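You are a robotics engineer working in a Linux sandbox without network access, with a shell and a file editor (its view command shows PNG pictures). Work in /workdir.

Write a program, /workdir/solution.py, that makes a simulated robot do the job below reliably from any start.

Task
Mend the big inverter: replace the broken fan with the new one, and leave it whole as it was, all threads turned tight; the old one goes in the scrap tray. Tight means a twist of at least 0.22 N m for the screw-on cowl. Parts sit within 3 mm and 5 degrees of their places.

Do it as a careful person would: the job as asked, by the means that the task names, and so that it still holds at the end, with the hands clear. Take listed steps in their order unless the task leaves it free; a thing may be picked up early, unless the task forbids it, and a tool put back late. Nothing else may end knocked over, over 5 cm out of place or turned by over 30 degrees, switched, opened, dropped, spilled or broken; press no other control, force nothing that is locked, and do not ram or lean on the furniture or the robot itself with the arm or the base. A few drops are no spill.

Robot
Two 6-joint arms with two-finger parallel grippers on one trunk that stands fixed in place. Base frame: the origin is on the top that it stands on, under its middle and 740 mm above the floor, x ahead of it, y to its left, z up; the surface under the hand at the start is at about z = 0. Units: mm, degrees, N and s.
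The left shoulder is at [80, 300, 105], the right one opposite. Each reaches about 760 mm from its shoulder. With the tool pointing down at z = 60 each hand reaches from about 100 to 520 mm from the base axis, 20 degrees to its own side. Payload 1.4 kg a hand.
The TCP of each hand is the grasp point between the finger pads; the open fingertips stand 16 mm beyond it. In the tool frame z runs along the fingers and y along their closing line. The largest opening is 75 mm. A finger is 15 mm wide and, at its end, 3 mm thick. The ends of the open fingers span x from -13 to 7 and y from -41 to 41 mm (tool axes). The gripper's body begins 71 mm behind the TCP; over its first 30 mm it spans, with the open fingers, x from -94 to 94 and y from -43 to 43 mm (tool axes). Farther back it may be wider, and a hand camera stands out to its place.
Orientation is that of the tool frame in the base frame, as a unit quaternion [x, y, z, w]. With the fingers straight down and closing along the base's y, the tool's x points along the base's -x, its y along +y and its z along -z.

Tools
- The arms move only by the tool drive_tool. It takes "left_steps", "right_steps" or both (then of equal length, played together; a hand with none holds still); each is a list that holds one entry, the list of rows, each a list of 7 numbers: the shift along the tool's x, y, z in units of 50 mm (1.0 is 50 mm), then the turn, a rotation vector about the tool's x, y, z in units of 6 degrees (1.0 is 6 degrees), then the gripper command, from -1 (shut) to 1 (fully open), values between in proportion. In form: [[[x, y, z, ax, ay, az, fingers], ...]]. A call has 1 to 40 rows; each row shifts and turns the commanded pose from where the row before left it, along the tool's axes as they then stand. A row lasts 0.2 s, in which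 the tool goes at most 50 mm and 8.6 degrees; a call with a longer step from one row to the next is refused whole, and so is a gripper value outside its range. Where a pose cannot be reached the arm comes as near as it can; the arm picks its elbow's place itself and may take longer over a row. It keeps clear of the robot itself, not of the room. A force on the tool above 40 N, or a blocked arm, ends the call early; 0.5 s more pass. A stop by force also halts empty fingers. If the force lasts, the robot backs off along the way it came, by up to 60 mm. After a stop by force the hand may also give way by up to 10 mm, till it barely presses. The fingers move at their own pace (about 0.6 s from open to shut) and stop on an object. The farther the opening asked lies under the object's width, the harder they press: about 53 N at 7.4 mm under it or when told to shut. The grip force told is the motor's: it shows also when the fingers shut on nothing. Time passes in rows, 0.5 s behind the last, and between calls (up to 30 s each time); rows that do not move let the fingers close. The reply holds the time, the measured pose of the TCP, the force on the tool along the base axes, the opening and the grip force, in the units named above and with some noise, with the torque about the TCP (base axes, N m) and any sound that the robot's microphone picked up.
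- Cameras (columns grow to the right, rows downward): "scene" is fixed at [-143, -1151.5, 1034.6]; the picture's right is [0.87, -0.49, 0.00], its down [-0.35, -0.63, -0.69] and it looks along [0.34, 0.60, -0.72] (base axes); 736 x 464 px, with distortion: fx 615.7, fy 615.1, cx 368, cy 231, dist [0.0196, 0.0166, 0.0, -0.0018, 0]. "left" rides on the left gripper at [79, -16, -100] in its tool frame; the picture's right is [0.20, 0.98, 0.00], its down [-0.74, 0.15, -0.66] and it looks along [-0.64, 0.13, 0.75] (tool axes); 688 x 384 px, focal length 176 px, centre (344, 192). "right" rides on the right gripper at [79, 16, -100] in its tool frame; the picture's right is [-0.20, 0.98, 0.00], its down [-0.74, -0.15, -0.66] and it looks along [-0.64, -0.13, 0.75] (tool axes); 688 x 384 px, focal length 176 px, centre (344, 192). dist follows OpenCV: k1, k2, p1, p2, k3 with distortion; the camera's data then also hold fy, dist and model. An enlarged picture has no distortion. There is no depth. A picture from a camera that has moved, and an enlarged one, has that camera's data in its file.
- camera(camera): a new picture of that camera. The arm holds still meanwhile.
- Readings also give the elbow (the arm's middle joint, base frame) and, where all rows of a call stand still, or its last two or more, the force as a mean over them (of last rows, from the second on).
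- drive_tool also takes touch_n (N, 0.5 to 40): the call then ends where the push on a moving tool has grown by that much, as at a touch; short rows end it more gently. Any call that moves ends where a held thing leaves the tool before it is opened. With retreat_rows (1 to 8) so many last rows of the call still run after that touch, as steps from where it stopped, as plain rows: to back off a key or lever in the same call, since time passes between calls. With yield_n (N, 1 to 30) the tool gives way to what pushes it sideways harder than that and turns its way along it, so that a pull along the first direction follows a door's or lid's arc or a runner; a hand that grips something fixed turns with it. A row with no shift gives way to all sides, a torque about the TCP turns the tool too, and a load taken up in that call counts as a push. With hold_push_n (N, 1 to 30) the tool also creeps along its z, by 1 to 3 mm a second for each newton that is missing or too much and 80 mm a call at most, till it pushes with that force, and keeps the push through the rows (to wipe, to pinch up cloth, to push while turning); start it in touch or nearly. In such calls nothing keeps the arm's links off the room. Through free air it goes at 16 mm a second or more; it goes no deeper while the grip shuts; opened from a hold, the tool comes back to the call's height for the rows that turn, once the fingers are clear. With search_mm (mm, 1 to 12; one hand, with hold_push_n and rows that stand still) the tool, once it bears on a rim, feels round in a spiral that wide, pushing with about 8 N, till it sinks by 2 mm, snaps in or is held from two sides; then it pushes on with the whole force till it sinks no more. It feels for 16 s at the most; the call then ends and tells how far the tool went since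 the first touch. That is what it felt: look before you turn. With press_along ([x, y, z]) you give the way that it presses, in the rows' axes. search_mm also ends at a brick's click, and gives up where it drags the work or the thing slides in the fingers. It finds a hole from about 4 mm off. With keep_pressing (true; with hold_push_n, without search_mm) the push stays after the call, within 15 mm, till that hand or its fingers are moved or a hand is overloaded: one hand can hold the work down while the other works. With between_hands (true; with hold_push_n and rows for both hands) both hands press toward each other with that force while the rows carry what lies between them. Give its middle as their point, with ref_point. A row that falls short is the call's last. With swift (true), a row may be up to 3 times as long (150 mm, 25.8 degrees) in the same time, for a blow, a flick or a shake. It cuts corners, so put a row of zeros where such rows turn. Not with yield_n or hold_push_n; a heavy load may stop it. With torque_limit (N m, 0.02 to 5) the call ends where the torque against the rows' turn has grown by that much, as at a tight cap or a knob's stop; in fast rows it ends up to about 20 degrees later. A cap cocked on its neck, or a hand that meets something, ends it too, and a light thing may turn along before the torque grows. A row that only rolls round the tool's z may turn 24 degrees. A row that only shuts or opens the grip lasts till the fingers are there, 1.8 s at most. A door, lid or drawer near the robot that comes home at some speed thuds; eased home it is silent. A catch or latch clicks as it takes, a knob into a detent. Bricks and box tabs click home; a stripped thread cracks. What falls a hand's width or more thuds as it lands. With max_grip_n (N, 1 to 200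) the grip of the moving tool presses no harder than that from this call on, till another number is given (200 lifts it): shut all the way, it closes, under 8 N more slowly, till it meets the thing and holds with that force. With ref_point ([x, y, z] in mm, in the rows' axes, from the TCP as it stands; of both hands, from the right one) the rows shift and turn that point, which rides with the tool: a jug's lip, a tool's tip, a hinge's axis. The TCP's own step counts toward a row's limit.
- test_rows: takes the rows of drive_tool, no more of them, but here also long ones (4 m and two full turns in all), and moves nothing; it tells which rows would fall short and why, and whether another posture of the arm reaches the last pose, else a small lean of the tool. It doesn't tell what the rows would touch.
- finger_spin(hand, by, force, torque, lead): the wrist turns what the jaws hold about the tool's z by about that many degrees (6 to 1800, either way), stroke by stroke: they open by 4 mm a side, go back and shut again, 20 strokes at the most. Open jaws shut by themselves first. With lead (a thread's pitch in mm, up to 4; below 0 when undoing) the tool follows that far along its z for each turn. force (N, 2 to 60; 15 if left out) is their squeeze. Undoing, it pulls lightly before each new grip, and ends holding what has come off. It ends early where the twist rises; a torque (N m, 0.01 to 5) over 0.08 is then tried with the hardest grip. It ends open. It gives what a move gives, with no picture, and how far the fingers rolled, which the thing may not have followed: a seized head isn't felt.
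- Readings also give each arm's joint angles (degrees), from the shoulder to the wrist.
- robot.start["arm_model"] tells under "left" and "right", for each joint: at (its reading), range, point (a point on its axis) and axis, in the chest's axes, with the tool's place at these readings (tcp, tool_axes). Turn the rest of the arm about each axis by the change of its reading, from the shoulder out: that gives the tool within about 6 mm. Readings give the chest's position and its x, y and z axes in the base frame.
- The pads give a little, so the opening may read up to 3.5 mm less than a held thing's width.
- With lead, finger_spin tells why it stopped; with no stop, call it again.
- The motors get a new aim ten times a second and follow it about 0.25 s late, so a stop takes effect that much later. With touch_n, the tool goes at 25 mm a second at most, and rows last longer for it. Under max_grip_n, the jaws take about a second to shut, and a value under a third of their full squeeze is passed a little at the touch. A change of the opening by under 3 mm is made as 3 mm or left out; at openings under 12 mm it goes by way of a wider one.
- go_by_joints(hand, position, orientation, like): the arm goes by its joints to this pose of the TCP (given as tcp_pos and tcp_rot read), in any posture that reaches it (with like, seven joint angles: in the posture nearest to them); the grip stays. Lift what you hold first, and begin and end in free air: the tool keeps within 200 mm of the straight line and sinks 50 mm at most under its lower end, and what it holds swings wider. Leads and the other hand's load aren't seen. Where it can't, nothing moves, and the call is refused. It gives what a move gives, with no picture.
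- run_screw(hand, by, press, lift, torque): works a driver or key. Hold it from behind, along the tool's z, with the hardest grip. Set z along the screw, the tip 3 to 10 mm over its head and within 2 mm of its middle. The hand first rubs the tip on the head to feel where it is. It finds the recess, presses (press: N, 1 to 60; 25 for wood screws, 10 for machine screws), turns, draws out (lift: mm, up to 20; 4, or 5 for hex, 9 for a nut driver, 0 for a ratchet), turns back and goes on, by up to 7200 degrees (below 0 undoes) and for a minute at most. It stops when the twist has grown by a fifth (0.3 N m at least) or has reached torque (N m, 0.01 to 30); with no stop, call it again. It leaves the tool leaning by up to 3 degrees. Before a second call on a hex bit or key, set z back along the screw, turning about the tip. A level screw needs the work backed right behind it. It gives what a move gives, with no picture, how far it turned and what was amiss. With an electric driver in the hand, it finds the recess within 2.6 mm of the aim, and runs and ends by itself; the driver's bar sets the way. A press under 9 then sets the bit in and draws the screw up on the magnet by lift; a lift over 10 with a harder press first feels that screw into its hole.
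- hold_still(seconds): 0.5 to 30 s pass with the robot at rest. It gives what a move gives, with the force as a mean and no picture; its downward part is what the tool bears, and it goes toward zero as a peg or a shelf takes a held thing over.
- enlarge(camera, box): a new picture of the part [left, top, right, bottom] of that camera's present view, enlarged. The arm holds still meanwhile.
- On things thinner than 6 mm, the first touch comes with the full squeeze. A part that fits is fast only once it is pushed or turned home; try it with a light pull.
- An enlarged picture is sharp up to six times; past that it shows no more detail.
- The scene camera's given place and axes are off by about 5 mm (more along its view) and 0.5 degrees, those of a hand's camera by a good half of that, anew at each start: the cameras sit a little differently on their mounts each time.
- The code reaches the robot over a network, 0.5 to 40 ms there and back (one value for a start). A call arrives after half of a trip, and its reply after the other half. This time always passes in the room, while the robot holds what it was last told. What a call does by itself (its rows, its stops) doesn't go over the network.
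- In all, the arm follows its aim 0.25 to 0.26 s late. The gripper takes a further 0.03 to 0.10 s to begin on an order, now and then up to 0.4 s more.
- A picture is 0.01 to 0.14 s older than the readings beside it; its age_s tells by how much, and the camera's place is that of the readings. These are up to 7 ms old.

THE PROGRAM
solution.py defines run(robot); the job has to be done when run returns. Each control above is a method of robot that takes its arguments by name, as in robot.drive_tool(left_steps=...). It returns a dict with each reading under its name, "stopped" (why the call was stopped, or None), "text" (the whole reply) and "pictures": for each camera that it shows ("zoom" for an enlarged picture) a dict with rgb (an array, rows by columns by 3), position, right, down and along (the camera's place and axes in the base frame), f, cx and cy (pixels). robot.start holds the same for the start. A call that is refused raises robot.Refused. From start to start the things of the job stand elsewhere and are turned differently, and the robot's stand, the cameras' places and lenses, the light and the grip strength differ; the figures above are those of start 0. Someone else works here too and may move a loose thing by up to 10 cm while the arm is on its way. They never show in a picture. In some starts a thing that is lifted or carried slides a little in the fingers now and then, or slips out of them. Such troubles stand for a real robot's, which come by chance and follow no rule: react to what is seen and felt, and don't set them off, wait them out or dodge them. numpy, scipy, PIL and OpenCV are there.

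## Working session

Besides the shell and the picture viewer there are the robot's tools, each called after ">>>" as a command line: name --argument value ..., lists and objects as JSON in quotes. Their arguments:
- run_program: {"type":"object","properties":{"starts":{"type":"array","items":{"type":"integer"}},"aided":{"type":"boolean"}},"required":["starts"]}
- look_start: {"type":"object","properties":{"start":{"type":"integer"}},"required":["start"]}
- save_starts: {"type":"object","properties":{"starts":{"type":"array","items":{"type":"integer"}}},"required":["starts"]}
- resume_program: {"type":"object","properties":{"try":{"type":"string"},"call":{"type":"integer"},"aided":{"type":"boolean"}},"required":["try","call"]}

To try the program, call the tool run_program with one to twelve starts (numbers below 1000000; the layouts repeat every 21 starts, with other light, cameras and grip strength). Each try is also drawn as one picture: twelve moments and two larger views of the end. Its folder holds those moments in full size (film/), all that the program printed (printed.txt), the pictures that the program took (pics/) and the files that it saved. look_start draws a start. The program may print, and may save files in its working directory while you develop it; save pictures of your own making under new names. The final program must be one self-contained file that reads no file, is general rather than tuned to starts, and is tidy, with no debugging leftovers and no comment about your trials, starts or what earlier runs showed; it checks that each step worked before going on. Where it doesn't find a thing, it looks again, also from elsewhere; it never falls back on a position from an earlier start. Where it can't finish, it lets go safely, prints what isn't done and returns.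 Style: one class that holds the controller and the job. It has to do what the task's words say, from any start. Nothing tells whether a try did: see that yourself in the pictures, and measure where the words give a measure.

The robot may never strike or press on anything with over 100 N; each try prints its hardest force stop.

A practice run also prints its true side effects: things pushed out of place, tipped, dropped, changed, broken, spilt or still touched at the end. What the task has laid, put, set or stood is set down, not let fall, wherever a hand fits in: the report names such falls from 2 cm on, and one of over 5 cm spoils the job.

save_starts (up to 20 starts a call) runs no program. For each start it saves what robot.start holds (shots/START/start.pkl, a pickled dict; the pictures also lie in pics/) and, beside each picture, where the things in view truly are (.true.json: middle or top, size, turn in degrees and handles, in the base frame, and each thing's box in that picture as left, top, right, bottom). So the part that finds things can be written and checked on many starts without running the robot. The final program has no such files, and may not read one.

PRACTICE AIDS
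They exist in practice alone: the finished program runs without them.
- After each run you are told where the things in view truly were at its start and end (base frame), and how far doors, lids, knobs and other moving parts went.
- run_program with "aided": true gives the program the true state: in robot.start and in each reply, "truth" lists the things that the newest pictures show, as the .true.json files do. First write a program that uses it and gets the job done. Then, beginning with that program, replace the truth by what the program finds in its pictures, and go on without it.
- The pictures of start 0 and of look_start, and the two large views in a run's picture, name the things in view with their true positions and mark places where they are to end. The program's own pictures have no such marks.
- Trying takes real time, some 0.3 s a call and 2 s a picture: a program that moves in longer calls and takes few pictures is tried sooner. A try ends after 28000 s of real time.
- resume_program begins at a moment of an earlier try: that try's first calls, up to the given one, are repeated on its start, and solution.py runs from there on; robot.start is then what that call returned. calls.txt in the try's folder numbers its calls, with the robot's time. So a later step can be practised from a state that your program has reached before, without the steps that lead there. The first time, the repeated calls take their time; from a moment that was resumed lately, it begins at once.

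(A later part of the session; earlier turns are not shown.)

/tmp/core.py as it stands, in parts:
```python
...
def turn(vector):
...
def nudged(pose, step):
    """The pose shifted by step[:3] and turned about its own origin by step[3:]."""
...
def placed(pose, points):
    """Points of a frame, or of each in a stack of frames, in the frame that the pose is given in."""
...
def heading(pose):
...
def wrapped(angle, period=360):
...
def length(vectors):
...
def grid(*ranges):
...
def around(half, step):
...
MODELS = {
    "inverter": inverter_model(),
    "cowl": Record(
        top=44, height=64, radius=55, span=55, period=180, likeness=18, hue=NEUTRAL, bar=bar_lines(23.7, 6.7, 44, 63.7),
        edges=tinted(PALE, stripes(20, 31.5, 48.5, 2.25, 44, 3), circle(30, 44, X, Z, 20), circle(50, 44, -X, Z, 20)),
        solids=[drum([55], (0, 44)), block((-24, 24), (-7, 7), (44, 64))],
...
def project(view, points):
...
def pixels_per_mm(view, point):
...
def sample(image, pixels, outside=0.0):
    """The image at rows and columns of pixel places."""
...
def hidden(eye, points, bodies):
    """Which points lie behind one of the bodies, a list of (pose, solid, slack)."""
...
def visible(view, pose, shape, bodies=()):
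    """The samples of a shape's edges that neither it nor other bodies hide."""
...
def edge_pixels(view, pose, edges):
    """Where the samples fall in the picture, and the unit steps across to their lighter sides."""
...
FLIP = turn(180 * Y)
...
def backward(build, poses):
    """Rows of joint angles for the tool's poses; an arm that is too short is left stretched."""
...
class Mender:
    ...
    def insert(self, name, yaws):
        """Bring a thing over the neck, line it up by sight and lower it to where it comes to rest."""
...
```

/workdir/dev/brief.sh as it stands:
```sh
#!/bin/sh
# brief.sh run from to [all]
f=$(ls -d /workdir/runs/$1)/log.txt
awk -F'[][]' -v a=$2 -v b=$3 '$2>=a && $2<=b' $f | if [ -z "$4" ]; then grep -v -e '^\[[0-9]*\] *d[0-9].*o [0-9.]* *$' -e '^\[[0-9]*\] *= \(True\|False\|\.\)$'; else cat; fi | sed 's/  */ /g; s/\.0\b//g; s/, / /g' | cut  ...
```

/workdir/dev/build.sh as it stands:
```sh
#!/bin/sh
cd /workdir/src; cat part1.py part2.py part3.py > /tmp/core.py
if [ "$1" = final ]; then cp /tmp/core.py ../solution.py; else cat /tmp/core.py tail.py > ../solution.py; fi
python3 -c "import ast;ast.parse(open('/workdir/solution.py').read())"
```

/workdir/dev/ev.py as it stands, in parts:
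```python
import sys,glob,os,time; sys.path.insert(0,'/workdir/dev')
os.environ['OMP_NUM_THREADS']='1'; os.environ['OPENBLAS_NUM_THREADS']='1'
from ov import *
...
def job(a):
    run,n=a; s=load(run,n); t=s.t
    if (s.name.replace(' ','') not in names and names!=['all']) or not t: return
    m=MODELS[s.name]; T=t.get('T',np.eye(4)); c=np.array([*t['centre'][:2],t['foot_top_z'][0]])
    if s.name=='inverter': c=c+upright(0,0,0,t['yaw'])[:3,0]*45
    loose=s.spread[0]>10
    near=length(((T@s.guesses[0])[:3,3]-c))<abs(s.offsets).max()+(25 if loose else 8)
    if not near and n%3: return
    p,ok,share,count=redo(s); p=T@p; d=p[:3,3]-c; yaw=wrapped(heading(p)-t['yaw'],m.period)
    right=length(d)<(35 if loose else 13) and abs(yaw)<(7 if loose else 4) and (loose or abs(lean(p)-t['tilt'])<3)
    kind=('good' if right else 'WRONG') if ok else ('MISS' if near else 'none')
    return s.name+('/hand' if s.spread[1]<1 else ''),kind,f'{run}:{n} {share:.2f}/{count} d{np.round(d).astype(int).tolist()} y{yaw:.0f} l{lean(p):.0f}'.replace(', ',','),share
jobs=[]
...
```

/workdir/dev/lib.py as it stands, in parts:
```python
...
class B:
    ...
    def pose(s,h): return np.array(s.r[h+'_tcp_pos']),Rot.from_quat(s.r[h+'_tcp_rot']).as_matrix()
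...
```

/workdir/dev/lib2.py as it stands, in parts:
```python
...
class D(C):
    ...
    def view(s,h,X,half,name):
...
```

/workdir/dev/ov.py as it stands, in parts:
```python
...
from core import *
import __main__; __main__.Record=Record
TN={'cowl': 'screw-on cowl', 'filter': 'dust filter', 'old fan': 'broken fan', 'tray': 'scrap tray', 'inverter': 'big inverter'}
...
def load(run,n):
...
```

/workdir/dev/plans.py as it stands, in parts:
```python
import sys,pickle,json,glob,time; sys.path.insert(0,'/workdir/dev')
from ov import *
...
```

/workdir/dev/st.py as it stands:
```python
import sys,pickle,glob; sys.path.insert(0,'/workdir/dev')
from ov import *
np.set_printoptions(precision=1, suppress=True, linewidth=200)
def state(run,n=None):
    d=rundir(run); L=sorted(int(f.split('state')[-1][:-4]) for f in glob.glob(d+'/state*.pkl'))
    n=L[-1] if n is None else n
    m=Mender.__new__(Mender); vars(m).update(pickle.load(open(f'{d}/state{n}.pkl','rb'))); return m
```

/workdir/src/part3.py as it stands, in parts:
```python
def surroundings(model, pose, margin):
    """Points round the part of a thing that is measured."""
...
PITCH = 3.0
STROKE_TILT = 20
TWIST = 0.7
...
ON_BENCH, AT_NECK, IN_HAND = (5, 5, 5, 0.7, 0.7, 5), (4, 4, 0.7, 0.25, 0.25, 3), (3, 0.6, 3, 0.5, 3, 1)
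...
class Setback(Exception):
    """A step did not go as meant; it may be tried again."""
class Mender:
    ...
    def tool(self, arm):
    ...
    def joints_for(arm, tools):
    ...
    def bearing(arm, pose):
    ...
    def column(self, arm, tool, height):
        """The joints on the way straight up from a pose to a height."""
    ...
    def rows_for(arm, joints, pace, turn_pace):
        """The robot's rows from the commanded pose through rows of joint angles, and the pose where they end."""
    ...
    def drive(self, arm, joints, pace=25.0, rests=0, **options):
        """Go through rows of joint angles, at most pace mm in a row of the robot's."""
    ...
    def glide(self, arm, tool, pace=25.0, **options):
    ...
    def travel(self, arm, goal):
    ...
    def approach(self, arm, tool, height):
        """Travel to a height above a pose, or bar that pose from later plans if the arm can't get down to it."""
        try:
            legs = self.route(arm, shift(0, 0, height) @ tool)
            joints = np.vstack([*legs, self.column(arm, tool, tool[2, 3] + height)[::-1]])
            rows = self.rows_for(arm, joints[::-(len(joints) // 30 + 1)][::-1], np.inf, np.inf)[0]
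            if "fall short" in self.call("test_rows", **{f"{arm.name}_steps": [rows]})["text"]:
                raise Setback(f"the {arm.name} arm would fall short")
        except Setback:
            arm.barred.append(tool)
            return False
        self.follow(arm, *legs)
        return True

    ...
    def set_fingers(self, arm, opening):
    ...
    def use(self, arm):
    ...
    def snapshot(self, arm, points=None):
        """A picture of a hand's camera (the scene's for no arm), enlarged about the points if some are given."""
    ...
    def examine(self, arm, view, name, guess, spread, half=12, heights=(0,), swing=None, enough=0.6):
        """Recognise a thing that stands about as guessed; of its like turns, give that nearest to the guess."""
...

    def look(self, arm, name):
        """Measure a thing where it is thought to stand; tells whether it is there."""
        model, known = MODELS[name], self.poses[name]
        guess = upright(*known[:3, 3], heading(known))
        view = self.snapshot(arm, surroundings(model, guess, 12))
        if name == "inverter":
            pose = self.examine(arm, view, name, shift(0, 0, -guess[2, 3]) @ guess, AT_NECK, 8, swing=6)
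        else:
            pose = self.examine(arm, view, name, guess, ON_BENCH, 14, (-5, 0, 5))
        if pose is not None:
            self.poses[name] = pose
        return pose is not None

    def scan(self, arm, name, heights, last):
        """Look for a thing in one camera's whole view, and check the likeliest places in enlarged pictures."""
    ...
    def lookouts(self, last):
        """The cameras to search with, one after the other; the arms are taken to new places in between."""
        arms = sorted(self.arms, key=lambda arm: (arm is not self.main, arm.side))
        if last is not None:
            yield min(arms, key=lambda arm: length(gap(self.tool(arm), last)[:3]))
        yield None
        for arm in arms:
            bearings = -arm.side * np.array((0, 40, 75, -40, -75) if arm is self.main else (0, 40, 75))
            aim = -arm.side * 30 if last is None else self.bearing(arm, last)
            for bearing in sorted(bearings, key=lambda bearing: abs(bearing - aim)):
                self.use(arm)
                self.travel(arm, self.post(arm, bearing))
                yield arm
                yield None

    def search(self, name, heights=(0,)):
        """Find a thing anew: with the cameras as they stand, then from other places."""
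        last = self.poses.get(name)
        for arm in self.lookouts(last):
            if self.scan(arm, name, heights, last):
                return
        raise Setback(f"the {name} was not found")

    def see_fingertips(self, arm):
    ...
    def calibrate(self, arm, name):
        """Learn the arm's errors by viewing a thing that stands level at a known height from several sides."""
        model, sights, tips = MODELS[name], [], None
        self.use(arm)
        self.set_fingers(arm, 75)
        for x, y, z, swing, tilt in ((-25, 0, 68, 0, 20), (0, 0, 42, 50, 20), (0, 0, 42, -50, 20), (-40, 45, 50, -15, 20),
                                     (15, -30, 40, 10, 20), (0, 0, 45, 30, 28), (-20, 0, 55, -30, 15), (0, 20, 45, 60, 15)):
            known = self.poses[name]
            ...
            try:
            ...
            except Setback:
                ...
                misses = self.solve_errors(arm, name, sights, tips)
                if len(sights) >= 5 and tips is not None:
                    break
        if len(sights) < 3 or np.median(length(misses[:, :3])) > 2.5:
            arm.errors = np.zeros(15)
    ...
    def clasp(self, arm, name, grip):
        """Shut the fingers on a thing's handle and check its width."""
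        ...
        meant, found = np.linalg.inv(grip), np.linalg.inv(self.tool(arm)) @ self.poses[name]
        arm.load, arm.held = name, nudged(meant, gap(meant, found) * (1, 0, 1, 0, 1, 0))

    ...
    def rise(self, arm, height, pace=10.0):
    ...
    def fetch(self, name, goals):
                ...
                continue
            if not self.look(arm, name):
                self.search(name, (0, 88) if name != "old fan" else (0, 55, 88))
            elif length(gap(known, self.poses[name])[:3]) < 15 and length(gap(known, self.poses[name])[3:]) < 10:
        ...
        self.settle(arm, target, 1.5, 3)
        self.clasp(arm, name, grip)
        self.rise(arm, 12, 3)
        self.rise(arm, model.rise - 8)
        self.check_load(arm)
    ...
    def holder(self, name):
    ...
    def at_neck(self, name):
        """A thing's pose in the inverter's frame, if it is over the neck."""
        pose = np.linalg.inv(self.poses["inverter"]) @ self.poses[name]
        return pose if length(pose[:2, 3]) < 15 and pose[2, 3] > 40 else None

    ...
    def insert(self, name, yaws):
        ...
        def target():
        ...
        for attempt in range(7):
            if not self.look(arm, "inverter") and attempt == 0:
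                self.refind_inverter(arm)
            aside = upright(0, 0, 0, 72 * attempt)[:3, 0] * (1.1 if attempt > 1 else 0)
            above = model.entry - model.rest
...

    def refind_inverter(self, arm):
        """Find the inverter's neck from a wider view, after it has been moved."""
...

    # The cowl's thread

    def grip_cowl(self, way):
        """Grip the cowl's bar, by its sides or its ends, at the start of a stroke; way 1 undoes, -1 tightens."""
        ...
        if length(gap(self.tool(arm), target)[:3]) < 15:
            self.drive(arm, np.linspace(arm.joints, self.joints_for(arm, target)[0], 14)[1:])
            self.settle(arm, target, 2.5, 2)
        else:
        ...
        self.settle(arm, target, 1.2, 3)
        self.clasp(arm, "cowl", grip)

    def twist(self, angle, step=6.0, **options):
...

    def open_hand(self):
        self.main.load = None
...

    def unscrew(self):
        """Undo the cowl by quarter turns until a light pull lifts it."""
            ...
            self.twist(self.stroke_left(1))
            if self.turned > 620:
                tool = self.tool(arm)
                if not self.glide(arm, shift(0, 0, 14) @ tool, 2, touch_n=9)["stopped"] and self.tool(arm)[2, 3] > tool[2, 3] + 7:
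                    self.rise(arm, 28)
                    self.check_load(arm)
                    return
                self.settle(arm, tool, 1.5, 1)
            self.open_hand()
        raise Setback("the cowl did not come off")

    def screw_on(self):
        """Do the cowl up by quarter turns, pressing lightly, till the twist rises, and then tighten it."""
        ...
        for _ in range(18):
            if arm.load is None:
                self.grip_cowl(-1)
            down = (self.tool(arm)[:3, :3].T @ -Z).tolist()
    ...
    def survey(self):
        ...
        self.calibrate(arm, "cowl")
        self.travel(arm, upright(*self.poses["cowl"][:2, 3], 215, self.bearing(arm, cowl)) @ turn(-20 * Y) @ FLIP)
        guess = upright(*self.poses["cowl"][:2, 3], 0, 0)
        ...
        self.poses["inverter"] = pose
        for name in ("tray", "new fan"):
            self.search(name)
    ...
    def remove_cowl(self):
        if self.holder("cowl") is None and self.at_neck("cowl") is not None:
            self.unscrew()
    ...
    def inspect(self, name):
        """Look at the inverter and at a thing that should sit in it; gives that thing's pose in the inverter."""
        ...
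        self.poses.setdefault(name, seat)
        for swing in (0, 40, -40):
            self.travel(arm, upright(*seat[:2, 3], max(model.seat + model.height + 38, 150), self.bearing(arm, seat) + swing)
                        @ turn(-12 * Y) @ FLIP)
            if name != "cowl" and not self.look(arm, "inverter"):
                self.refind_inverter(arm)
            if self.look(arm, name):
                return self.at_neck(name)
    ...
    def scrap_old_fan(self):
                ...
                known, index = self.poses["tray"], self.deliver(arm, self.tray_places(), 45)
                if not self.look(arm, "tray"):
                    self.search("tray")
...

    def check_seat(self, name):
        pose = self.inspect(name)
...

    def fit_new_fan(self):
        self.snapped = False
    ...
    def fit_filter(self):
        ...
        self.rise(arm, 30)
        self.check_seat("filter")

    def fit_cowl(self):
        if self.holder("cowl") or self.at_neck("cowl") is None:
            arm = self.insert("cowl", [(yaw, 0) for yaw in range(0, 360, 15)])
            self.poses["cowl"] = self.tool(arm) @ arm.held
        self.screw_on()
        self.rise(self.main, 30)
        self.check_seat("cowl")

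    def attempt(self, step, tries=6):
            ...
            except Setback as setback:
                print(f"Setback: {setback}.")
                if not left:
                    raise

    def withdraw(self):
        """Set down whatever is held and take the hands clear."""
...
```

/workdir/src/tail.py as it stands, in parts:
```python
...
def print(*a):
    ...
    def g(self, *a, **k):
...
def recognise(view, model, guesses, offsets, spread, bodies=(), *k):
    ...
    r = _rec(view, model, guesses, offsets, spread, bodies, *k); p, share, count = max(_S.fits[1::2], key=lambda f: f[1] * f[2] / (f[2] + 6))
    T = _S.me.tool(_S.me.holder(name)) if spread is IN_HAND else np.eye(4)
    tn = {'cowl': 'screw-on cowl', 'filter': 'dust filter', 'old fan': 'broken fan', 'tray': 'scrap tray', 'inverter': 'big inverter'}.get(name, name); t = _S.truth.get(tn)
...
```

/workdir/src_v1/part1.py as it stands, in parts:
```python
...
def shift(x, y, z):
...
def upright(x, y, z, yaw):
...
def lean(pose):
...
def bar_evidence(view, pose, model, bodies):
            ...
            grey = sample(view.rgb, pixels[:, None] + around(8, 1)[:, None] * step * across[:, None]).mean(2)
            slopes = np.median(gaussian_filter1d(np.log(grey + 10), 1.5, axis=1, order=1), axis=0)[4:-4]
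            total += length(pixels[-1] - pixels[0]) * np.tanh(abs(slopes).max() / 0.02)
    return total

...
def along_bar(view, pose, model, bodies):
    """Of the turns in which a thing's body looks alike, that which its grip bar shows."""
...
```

View /workdir/pics/a.png

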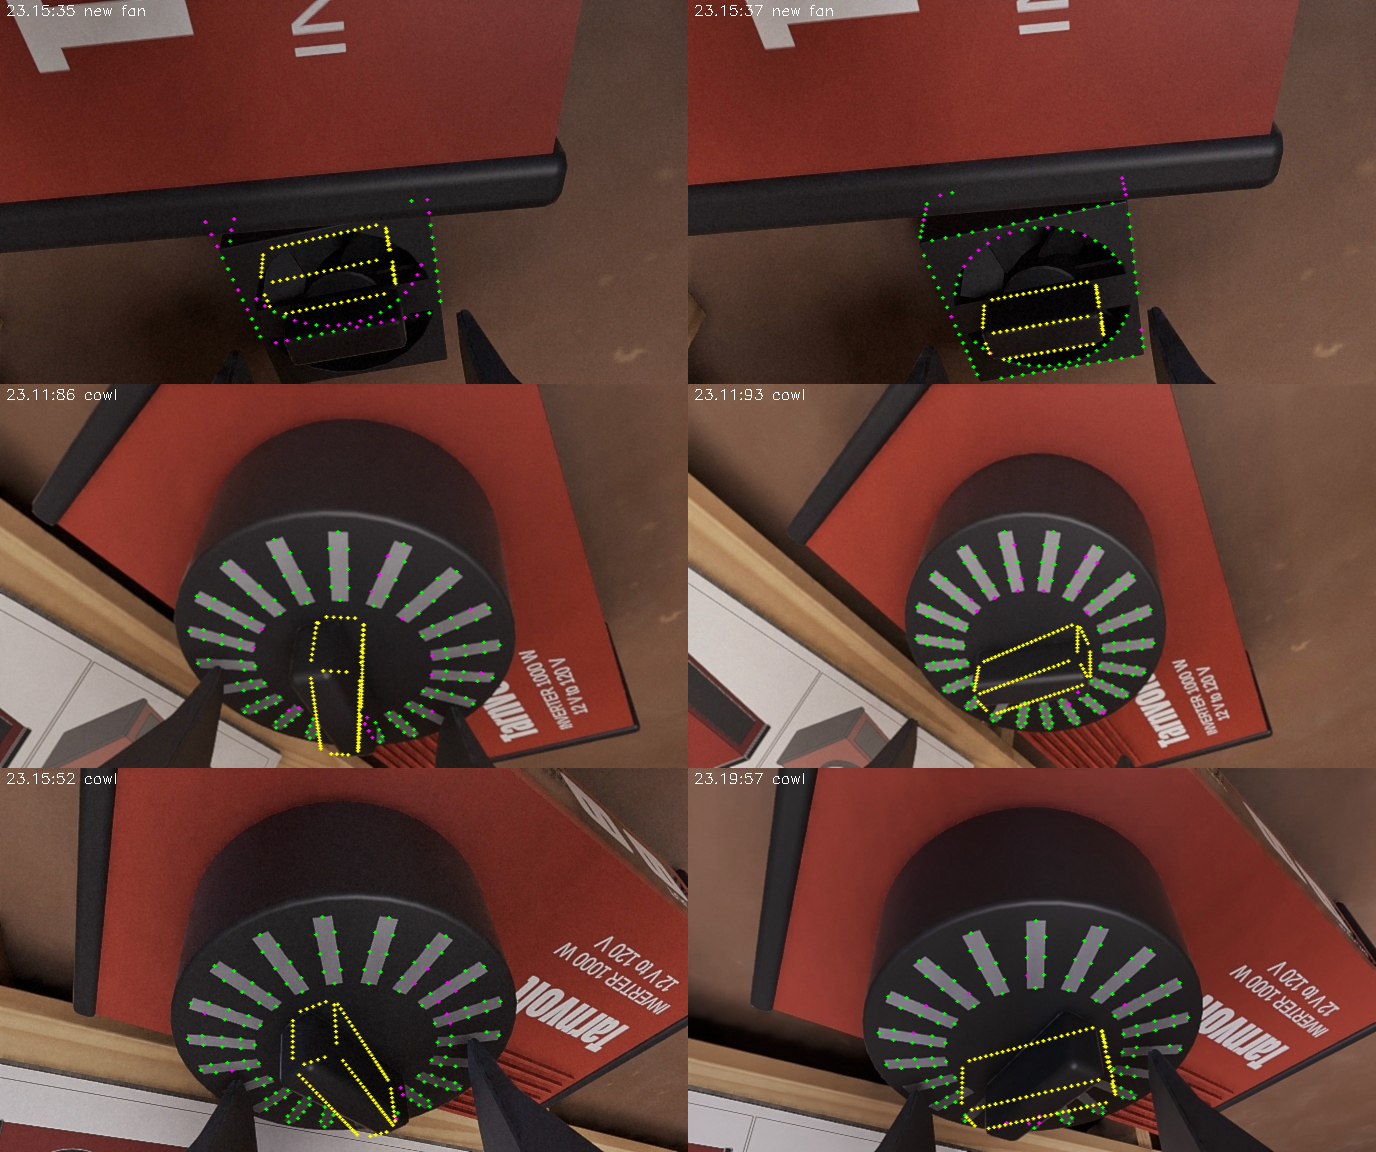

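```bash
cd /workdir && cat > dev/bar.py <<'E'
import sys,glob,os,time; sys.path.insert(0,'/workdir/dev')
os.environ['OMP_NUM_THREADS']='1'; os.environ['OPENBLAS_NUM_THREADS']='1'
from ov import *
from multiprocessing import Pool
cv2.setNumThreads(1)
def job(a):
    run,n=a
    try: s=load(run,n)
    except Exception: return
    t=s.t; m=MODELS[s.name]
    if not t or s.r is None or not m.bar or s.spread[1]<1 or t['tilt']>5: return
    if length(s.r[:2,3]-t['centre'][:2])>(40 if s.spread[0]>10 else 16): return
    k=round(wrapped(t['yaw']-heading(s.r),180)/m.likeness); pose=s.r@turn(k*m.likeness*Z)
    if abs(wrapped(heading(pose)-t['yaw'],180))>6: return
    out=[]; sc=pixels_per_mm(s.view,pose[:3,3]+m.top*Z); step=sc/4; lg=np.log(s.view.rgb.mean(2)+10)
    for a in range(0,180,m.likeness):
        p=pose@turn(a*Z); L=[]
        for i,line in enumerate(m.bar):
            shown=visible(s.view,p,Record(edges=line,solids=m.solids),s.bodies)
            if len(shown)>3:
                px,ac=edge_pixels(s.view,p,shown)
                L.append((i,length(px[-1]-px[0])/sc,sample(lg,px[:,None]+around(14,1)[:,None]*step*ac[:,None]).astype(np.float16)))
        occ=None
        if s.name=='cowl':
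            pts=np.vstack([placed(turn(18*j*Z),grid(np.arange(31.5,49,1.5),(-1,1),[44.1])) for j in range(20)]); P=placed(pose,pts); eye=s.view.pose[:3,3]
            px=project(s.view,P); ok=~hidden(eye,P,s.bodies)&((px>2)&(px<np.array(lg.shape[::-1])-3)).all(1)
            occ=(sample(lg,px[None])[0][ok],hidden(eye,P,[(p,m.solids[1],0)])[ok])
        out.append((L,occ))
    return s.name,f'{run}:{n}',sc,out
if __name__=='__main__':
    jobs=[]
    for r in sys.argv[1:]:
        for d in sorted(glob.glob(f'/workdir/runs/{int(r):03d}_start*')):
            jobs+=[(f'{int(r)}.{d.split("start")[-1]}',n) for n in range(1,len(glob.glob(d+'/v*.pkl'))+1)]
    with Pool(2) as P: res=[r for r in P.map(job,jobs,8) if r]
    pickle.dump(res,open('/tmp/bar.pkl','wb')); print(len(res))
E
time python3 dev/bar.py 20 21 23
cat > dev/bar2.py <<'E'
import pickle,numpy as np
from scipy.ndimage import gaussian_filter1d as g
R=pickle.load(open('/tmp/bar.pkl','rb'))
def ev(title,f,occ=0):
    o=[]
    for name in('cowl','old fan','new fan'):
        bad=[];mar=[];near=0;nn=0
        for nm,key,sc,out in R:
            if nm!=name: continue
            e=np.array([sum(f(i,l,p.astype(float)) for i,l,p in L) for L,_ in out])
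            if occ and name=='cowl':
                b=out[0][1][0]; hi=np.median(b); e=e+occ*np.array([(np.clip((hi-b)/0.7,0,1)*2-1)[oc[1]].sum() for _,oc in out])
            mar.append(e[0]-e[1:].max())
            if sc>2: nn+=1; near+=mar[-1]<0
        mar=np.array(mar); o.append(f'{name} {(mar<0).sum()}/{len(mar)} near {near} p{np.percentile(mar,[0,5,50]).round().astype(int).tolist()}')
    print(title,*o,sep=' | ')
def peak(p,s,w,med=np.median): d=med(g(p,s,axis=1,order=1),axis=0); return abs(d[14-w:15+w]).max()
if __name__=='__main__':
    ev('now',lambda i,l,p:l*np.tanh(peak(p,1.5,4)/.02))
    for s,w,k,b in((1.5,4,.02,.4),(1.5,4,.01,.5),(2.5,4,.01,.4),(1.5,7,.02,.4),(2.5,7,.01,.5),(1,4,.02,.4)):
        ev(f'{s},{w},{k},{b}',lambda i,l,p:l*(np.tanh(peak(p,s,w)/k)-b))
    def coh(p,s,w,eps):
        d=g(p,s,axis=1,order=1); d=d/(abs(d)+eps); return abs(d.mean(0)[14-w:15+w]).max()
    for s,w,eps,b in((1.5,4,.005,.4),(2.5,4,.003,.4),(1.5,6,.005,.4),(1.5,4,.002,.5)):
        ev(f'coh {s},{w},{eps},{b}',lambda i,l,p:l*(coh(p,s,w,eps)-b))
    ev('occ',lambda i,l,p:0,1)
    ev('coh+occ',lambda i,l,p:l*(coh(p,1.5,4,.005)-.4),1)
E
python3 dev/bar2.py
```

```text
743
now | cowl 1/588 near 1 p[-22, 43, 77] | old fan 0/82 near 0 p[34, 50, 85] | new fan 0/73 near 0 p[9, 24, 75]
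1.5,4,0.02,0.4 | cowl 1/588 near 1 p[-17, 47, 79] | old fan 0/82 near 0 p[39, 56, 84] | new fan 0/73 near 0 p[22, 33, 75]
1.5,4,0.01,0.5 | cowl 1/588 near 1 p[-33, 14, 45] | old fan 0/82 near 0 p[19, 33, 66] | new fan 0/73 near 0 p[1, 14, 56]
2.5,4,0.01,0.4 | cowl 4/588 near 4 p[-47, 17, 54] | old fan 0/82 near 0 p[13, 34, 74] | new fan 0/73 near 0 p[12, 21, 67]
1.5,7,0.02,0.4 | cowl 1/588 near 1 p[-44, 34, 69] | old fan 0/82 near 0 p[37, 47, 80] | new fan 0/73 near 0 p[20, 29, 70]
2.5,7,0.01,0.5 | cowl 4/588 near 4 p[-45, 10, 42] | old fan 0/82 near 0 p[11, 25, 70] | new fan 0/73 near 0 p[8, 19, 60]
1,4,0.02,0.4 | cowl 1/588 near 1 p[-17, 37, 71] | old fan 0/82 near 0 p[34, 47, 79] | new fan 0/73 near 0 p[14, 23, 64]
coh 1.5,4,0.005,0.4 | cowl 1/588 near 1 p[-16, 57, 82] | old fan 0/82 near 0 p[47, 58, 72] | new fan 0/73 near 0 p[39, 47, 70]
coh 2.5,4,0.003,0.4 | cowl 2/588 near 2 p[-38, 50, 73] | old fan 0/82 near 0 p[44, 52, 67] | new fan 0/73 near 0 p[31, 38, 68]
coh 1.5,6,0.005,0.4 | cowl 1/588 near 1 p[-34, 56, 78] | old fan 0/82 near 0 p[46, 53, 70] | new fan 0/73 near 0 p[33, 43, 71]
coh 1.5,4,0.002,0.5 | cowl 1/588 near 1 p[-23, 56, 81] | old fan 0/82 near 0 p[45, 54, 66] | new fan 0/73 near 0 p[37, 48, 68]
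occ | cowl 87/588 near 87 p[-38, -11, 9] | old fan 0/82 near 0 p[0, 0, 0] | new fan 0/73 near 0 p[0, 0, 0]
coh+occ | cowl 1/588 near 1 p[-28, 68, 94] | old fan 0/82 near 0 p[47, 58, 72] | new fan 0/73 near 0 p[39, 47, 70]
real	0m31.746s
user	1m0.890s
sys	0m0.540s
```

```bash
cd /workdir && dev/brief.sh 023_start11 556 570 all | cut -c1-150 | grep -v '= '; dev/brief.sh 023_start19 388 401 all | cut -c1-150 | grep -v '= '
```

```text
[556] d5 <404.2 269.8 153.1 y-50 l19.9> e [ 0.1 0.9 0.5 -0.1 0.2 -1.3] F [-4.7 0.4 3.3] Tz 0.14 o 13.5 
[557] d1 <404.1 269.7 153.6 y-50 l20> e [-0.1 -0.2 0.5 -0. -0.1 0. ] F [-0.2 0.3 0.5] Tz 0.02 o 75 
[557] grip_cowl -1
[558] d1 <404.1 269.7 153.6 y-50 l20> e [-0.1 -0.2 0.5 -0. -0.1 0. ] F [-0.3 0.3 -0.8] Tz 0.02 o 75 
[559] d26 <402.8 267.1 152.5 y39.2 l19.3> e [ 0.4 -0.8 -3.4 -0.1 0.6 -2.2] F [-3.5 1.6 -2.8] Tz -0.07 o 75 
[559] look left cowl
[560] v85 cowl OK <405.1 268.9 89.1 y-49.2 l0.1> 0.83 95 truth ([403 275] 89 -49 0)
[561] d1 <402.7 267.3 152.6 y41.1 l20> e [ 0. 0.6 -1.3 0.3 0.1 0.5] F [5.8 0.4 1.9] Tz -0.08 o 75 
[561] clasp left cowl <-0 -3.4 64.9 y90 l20>
[562] d1 <403.2 267.2 152.5 y41.5 l20.1> e [ 0.5 0.6 -1.5 0.2 -0.2 0.8] F [5.5 -0.9 1] Tz 0.01 o 47.3 
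[562] twist -92.66 5
[563] d19 <403.3 269.9 150 y-48.2 l20.8> e [ 0.7 -0.5 -3.3 -0.7 -0.8 3.9] F [-2.2 2.5 8.9] Tz 0.16 o 47.3 
[564] d5 <403.4 270.3 150.4 y-49.7 l20.5> e [-0. 0.2 0.5 0.2 0.3 -1.6] F [-0.7 1.5 7.6] Tz 0.1 o 47.3 
[565] d1 <403.2 270.7 148.6 y-50.4 l20.2> e [-0.1 1.4 -1.9 0.4 0.2 -0.6] F [0.3 -0.1 1.9] Tz 0.06 o 75 
[565] grip_cowl -1
[566] d1 <403.2 270.7 148.5 y-50.4 l20.2> e [-0.1 1.4 -2. 0.4 0.2 -0.6] F [0.2 0.1 1.1] Tz 0.05 o 75 
[567] d25 <399 269.8 150.8 y39.2 l19.8> e [-3.6 1.2 -4.4 0.7 1.1 -2.3] F [-2.8 1.5 -1.3] Tz -0.05 o 75 
[568] d1 <404.4 268.3 155.6 y42.3 l20.7> e [ 1.8 1.6 0.3 0.3 -0.7 0.3] F [-4.7 1.4 -2.9] Tz -0.05 o 75 
[568] look left cowl
[569] v86 cowl OK <404.9 268.6 88.4 y-125.7 l0.2> 0.88 122 truth ([403 275] 88 -107 0)
[570] d6 <406.3 267.8 196.5 y43 l21.3> e [ 1.9 -0.4 0.8 -0.2 -1. 0.4] F [-5.1 1.5 -4.3] Tz -0.06 o 75 
[570] search cowl (88)
[570] scan left cowl (88) <404.9 268.6 88.4 y-107.7 l0.2>
[388] d25 <367 -326.9 154 y39.5 l20> e [-0.9 1.2 -2.8 0.7 0.6 -2. ] F [-4.3 1.6 -3] Tz -0.02 o 75 
[389] d1 <367.8 -327.6 155.5 y42.1 l20.2> e [-0.3 1. -1.5 0.4 0. 0.2] F [-1.1 0.2 -2.5] Tz -0.06 o 75 
[389] look right cowl
[390] v56 cowl OK <370.4 -326.3 90 y-122.3 l0.1> 0.89 119 truth ([372 -324] 90 40 0)
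[391] d1 <367.1 -327.4 156 y41.6 l20.2> e [-0.9 0.9 1.2 0.4 0.1 1.9] F [3.1 -1.9 1.5] Tz 0.03 o 75 
[392] d1 <367.5 -327.9 155 y39.6 l20.2> e [-0.3 0.8 0.1 0.2 0.1 0.1] F [2.6 -1.2 1.6] Tz 0.04 o 75 
[392] clasp right cowl <3.4 -0 64.9 y180 l20>
[393] d1 <368.2 -328.5 153.9 y39 l20.1> e [ 0.5 0.7 -1. 0.1 0.1 -0.4] F [1.5 -1.3 0.4] Tz 0.08 o 13.4 
[393] twist -89.84 5
[394] d18 <368.2 -324 152.2 y-49.5 l20.9> e [ 0.8 0.3 -2.2 -0.5 -0.6 1. ] F [-3.9 -0.4 6.2] Tz 0.13 o 13.4 
[395] d5 <368.4 -324.3 152.2 y-50.7 l20.7> e [ 0.2 -0.6 0.1 -0. 0.3 -1.3] F [-3 -0.7 5.9] Tz 0.08 o 13.4 
[396] d1 <367.7 -323.5 149.1 y-50.8 l20.3> e [-0.7 1.3 -3. 0.2 0.6 -0.2] F [0.2 -1 2.5] Tz 0.05 o 75 
[396] grip_cowl -1
[397] d1 <367.6 -323.4 149 y-50.8 l20.3> e [-0.8 1.4 -3.1 0.2 0.6 -0.2] F [1.4 -1 1.2] Tz 0.07 o 75 
[398] d26 <366.7 -327.2 152.3 y38.9 l19.5> e [-1.1 -0. -3.9 -0. 0.6 -1.6] F [-4.7 1.8 -3.6] Tz -0.04 o 75 
[399] d1 <369.7 -329.5 156.4 y41 l20.4> e [ 2. -0.9 0.2 0.1 -0.6 0.3] F [-5.1 3.1 -2.9] Tz -0.03 o 75 
[399] look right cowl
[400] v57 cowl OK <370.7 -326.3 89.5 y138.1 l0.2> 0.90 108 truth ([372 -324] 89 -5 0)
[401] d6 <372.5 -330.2 196.6 y41.6 l21> e [ 2.8 -0.7 0. -0.1 -0.8 0.4] F [-4.9 2 -3.4] Tz -0.02 o 75 
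[401] search cowl (88)
[401] scan right cowl (88) <370.7 -326.3 89.5 y174.1 l0.2>
```

```bash
cd /workdir && python3 dev/ov.py 23.10:20r 23.10:98r 23.10:104r 23.10:110r; python3 - <<'E'
import sys; sys.path.insert(0,'/workdir/dev')
from st import *
m=state('23.10'); print(m.arms[1].build, m.arms[1].mount)
E
```

```text
namespace(base=array([  60.1, -300. ,  105.2]), links=array([[ 20.,   0.,   0.],
       [ -0.,   0., 264.],
       [245.,  -0.,  60.],
       [  0.,  -0., -74.]]), offset=array([ 44. ,   0. , 166.3]), limits=array([[-148.,  148.],
       [ -88.,  118.],
       [  26.,  175.],
       [ -88.,   88.],
       [   2.,  178.],
       [-118.,  118.]])) [[ -0.2  -0.7  -0.6  77.5]
 [  1.   -0.2  -0.1  15.5]
 [ -0.   -0.7   0.8 -98.6]
 [  0.    0.    0.    1. ]]
```

View /workdir/pics/a.png

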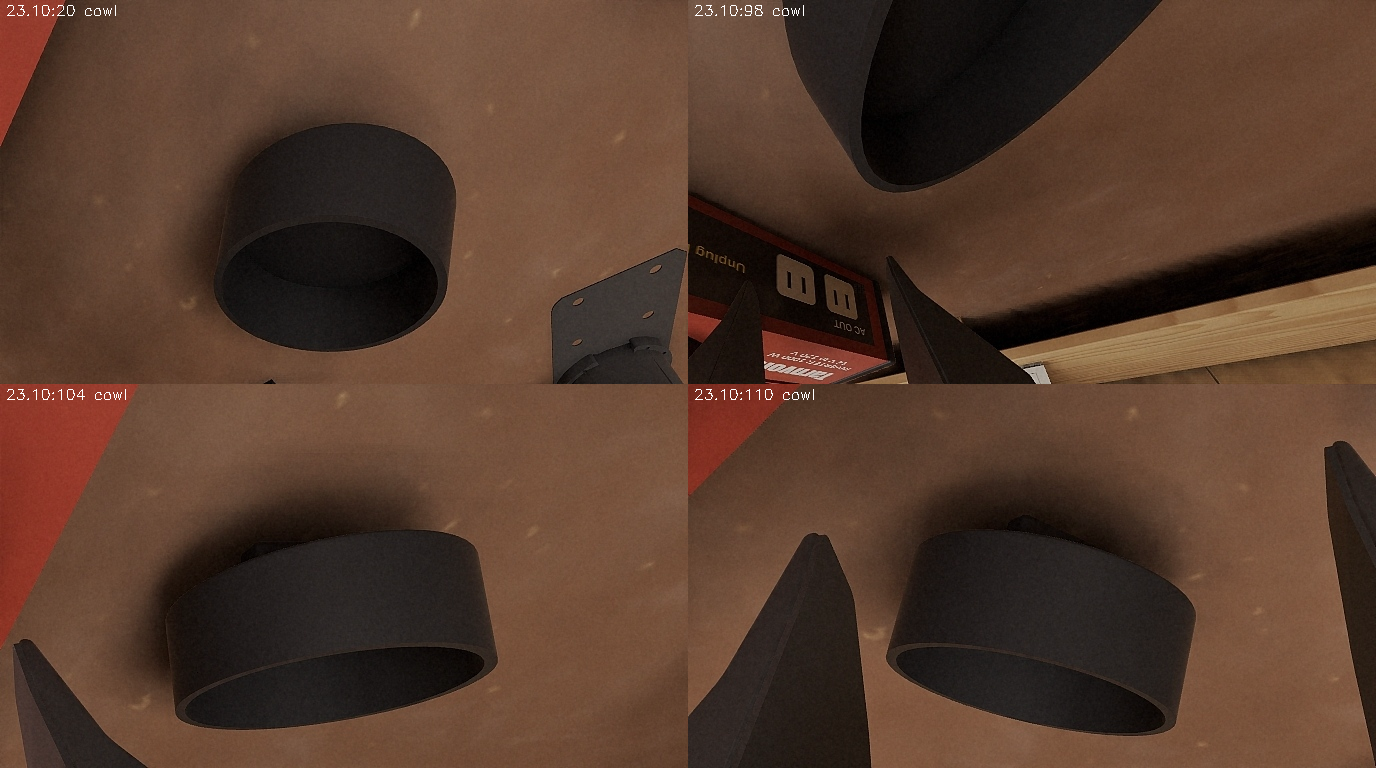

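```bash
cd /workdir && cat > dev/ed.py <<'E'
class F:
    def __init__(s,p): s.p='/workdir/src/'+p; s.s=open(s.p).read()
    def __enter__(s): return s
    def __exit__(s,t,*a):
        if t is None: open(s.p,'w').write(s.s)
    def rep(s,a,b,n=1):
        assert s.s.count(a)>=1,'missing: '+a
        assert n!=1 or s.s.count(a)==1,'many: '+a
        s.s=s.s.replace(a,b)
    def between(s,a,b,new):
        assert s.s.count(a)==1,'count: '+a
        i=s.s.index(a); j=s.s.index(b,i); s.s=s.s[:i]+new+s.s[j:]
E
python3 - <<'E'
import sys; sys.path.insert(0,'/workdir/dev')
from ed import F
with F('part1.py') as f:
    f.between("            slopes = np.median(gaussian","    return total","""            slopes = gaussian_filter1d(np.log(grey + 10), 1.5, axis=1, order=1)[:, 4:-4]
            agreement = abs((slopes / (abs(slopes) + 0.005)).mean(0)).max()
            total += length(pixels[-1] - pixels[0]) * (agreement - 0.4)
""")
with F('part3.py') as f:
    f.rep("""            joints = np.vstack([*legs, self.column(arm, tool, tool[2, 3] + height)[::-1]])
            rows = self.rows_for(arm, joints[::-(len(joints) // 30 + 1)][::-1], np.inf, np.inf)[0]
""","""            joints = np.vstack([*legs, self.column(arm, tool, tool[2, 3] + height)[::-1]])
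            beside = self.joints_for(arm, np.array([shift(*step) @ tool for step in grid((-9, 9), (-9, 9), [0])]))
            rows = self.rows_for(arm, np.vstack([joints[::-(len(joints) // 30 + 1)][::-1], beside]), np.inf, np.inf)[0]
""")
    f.rep("""    def look(self, arm, name):""","""    def look(self, arm, name, half=12):""")
    f.rep("surroundings(model, guess, 12))","surroundings(model, guess, half))")
    f.rep("ON_BENCH, 14, (-5, 0, 5))","ON_BENCH, half + 2, (-5, 0, 5))")
    f.rep("""            if not self.look(arm, name):
                self.search(name, (0, 88) if""","""            if not self.look(arm, name, 22):
                self.search(name, (0, 88) if""")
    f.rep("""self.look(arm, "tray"):""","""self.look(arm, "tray", 20):""")
    f.rep("""                if len(sights) >= 5 and tips is not None:
                    break
""","""            if len(sights) >= 5 and tips is not None or not sights and swing:
                break
""")
    f.rep("""            self.drive(arm, np.linspace(arm.joints, self.joints_for(arm, target)[0], 14)[1:])
""","""            self.glide(arm, shift(0, 0, target[2, 3] + 1 - self.tool(arm)[2, 3]) @ self.tool(arm), 3)
            self.drive(arm, np.linspace(backward(arm.build, arm.command)[0], self.joints_for(arm, target)[0], 14)[1:])
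""")
    f.rep("""        last = self.poses.get(name)
        for arm in self.lookouts(last):
            if self.scan(arm, name, heights, last):
                return
        raise Setback(f"the {name} was not found")
""","""        last, was_fitted = self.poses.get(name), self.at_neck(name) is not None
        if not any(self.scan(arm, name, heights, last) for arm in self.lookouts(last)):
            raise Setback(f"the {name} was not found")
        if was_fitted and self.at_neck(name) is None and self.poses[name][2, 3] > 40:
            self.find_inverter(self.poses["inverter"], 110, 30)

    def find_inverter(self, guess, half, swing):
        \"\"\"Recognise the inverter from above a guessed place; what sits in it goes along if it has been moved.\"\"\"
        arm, fitted = self.main, {name: self.at_neck(name) for name in self.poses}
        self.use(arm)
        for side in (0, 35, -35):
            self.travel(arm, upright(*guess[:2, 3], 215, self.bearing(arm, guess) + side) @ turn(-20 * Y) @ FLIP)
            pose = self.examine(arm, self.snapshot(arm), "inverter", guess, AT_NECK, half, swing=swing, enough=0.5)
            if pose is not None:
                self.poses["inverter"] = pose
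                self.poses.update({name: pose @ inside for name, inside in fitted.items() if inside is not None})
                return
        raise Setback("the inverter was not found")

    def check_inverter(self, arm):
        if not self.look(arm, "inverter"):
            self.find_inverter(self.poses["inverter"], 110, 30)
            raise Setback("the inverter was not where it had been")
""")
    f.between("    def refind_inverter(self","    # The cowl's thread","")
    f.rep("""            if not self.look(arm, "inverter") and attempt == 0:
                self.refind_inverter(arm)
""","""            self.check_inverter(arm)
""")
    f.rep("""            if name != "cowl" and not self.look(arm, "inverter"):
                self.refind_inverter(arm)
""","""            if name != "cowl":
                self.check_inverter(arm)
""")
    f.rep("""        pose = np.linalg.inv(self.poses["inverter"]) @ self.poses[name]
        return pose if""","""        if name not in self.poses or "inverter" not in self.poses or self.holder(name):
            return None
        pose = np.linalg.inv(self.poses["inverter"]) @ self.poses[name]
        return pose if""")
    f.between("""        self.travel(arm, upright(*self.poses["cowl"][:2, 3], 215""","""        for name in ("tray", "new fan")""","""        self.find_inverter(upright(*self.poses["cowl"][:2, 3], 0, 0), 2, None)
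""")
    f.rep("""        if self.holder("cowl") is None and self.at_neck("cowl") is not None:""","""        if self.at_neck("cowl") is not None:""")
    f.rep("""        if self.holder("cowl") or self.at_neck("cowl") is None:""","""        if self.at_neck("cowl") is None:""")
    f.between("    def check_seat(self","    def fit_new_fan",'''    def seated(self, name):
        pose = self.inspect(name)
        return pose is not None and length(pose[:2, 3]) < 5 and abs(pose[2, 3] - MODELS[name].seat) < 3 and lean(pose) < 3

''')
    f.rep("""        self.check_seat("filter")
""","""        if not self.seated("filter"):
            raise Setback("the filter does not sit in its place")
""")
    f.rep("""        self.screw_on()
        self.rise(self.main, 30)
        self.check_seat("cowl")
""","""        if not (self.screw_on() and self.seated("cowl")):
            self.turned = FREE_TURN
            self.unscrew()
            raise Setback("the cowl did not run down its thread")
""")
    f.rep("self.turned > 620","self.turned > FREE_TURN")
    f.rep("STROKE_TILT = 20","FREE_TURN = 620\nSTROKE_TILT = 20")
    f.rep("""                self.open_hand()
                return
            self.open_hand()
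        raise Setback("the cowl's thread did not take")""","""                self.open_hand()
                return True
            self.open_hand()
        return False""")
    f.rep("""        for swing in (0, 40, -40):
            self.travel(arm, upright(*seat""","""        self.use(arm)
        self.rise(arm, 25 if self.tool(arm)[2, 3] < 170 else 0)
        for swing in (0, 40, -40):
            self.travel(arm, upright(*seat""")
with F('tail.py') as f:
    f.rep("refind_inverter","find_inverter")
    f.rep("    T = _S.me.tool(","    if r is not None and spread is not IN_HAND: p = along_bar(view, p, model, bodies)\n    T = _S.me.tool(")
E
python3 - <<'E'
import sys; sys.path.insert(0,'/workdir/dev')
from ed import F
with F('part3.py') as f:
    f.rep("""        self.rise(arm, 25 if self.tool(arm)[2, 3] < 170 else 0)
""","")
    f.rep("""                self.open_hand()
                return True""","""                self.open_hand()
                self.rise(arm, 30)
                return True""")
E
dev/build.sh; grep -n "self.poses\[\"cowl\"\] = self.tool" src/part3.py
```

```text
870:            self.poses["cowl"] = self.tool(arm) @ arm.held
```

```bash
cd /workdir && python3 - <<'E'
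import sys; sys.path.insert(0,'/workdir/dev')
from ed import F
with F('part3.py') as f:
    f.rep("""        self.clasp(arm, "cowl", grip)
""","""        self.clasp(arm, "cowl", grip)
""")
    f.rep("""        arm.load, arm.held = name, nudged(""","""        arm.held = nudged(""")
    f.rep("""        self.clasp(arm, name, grip)
        self.rise(arm, 12, 3)""","""        self.clasp(arm, name, grip)
        arm.load = name
        self.rise(arm, 12, 3)""")
    f.between("    def open_hand(self","    def unscrew","")
    f.rep("self.open_hand()","self.set_fingers(arm, 75)",0)
    f.rep("""                    self.rise(arm, 28)
""","""                    arm.load = "cowl"
                    self.rise(arm, 28)
""")
    f.rep("""            if arm.load is None:
                self.grip_cowl(-1)""","""            if arm.fingers > -1:
                self.grip_cowl(-1)""")
    f.rep("""            self.poses["cowl"] = self.tool(arm) @ arm.held
""","""            self.poses["cowl"], arm.load = self.tool(arm) @ arm.held, None
""")
    f.rep("""                print(f"Setback: {setback}.")
""","""                print(f"Setback: {setback}.")
                for arm in self.arms:
                    if arm.load is None and arm.fingers == -1:
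                        self.set_fingers(arm, arm.opening + 16)
""")
E
dev/build.sh; cat > dev/sum.sh <<'E'
#!/bin/sh
# one line per start of a run: setbacks with call numbers
for d in /workdir/runs/$1_start*; do echo "$(basename $d): $(grep -E 'PRINT (Setback|Not|The)' $d/log.txt | sed -E 's/ +PRINT (Setback: )?(the )?/ /' | tr '\n' ' ' | cut -c1-400)"; done
E
chmod +x dev/sum.sh
```

```text
(no output)
```

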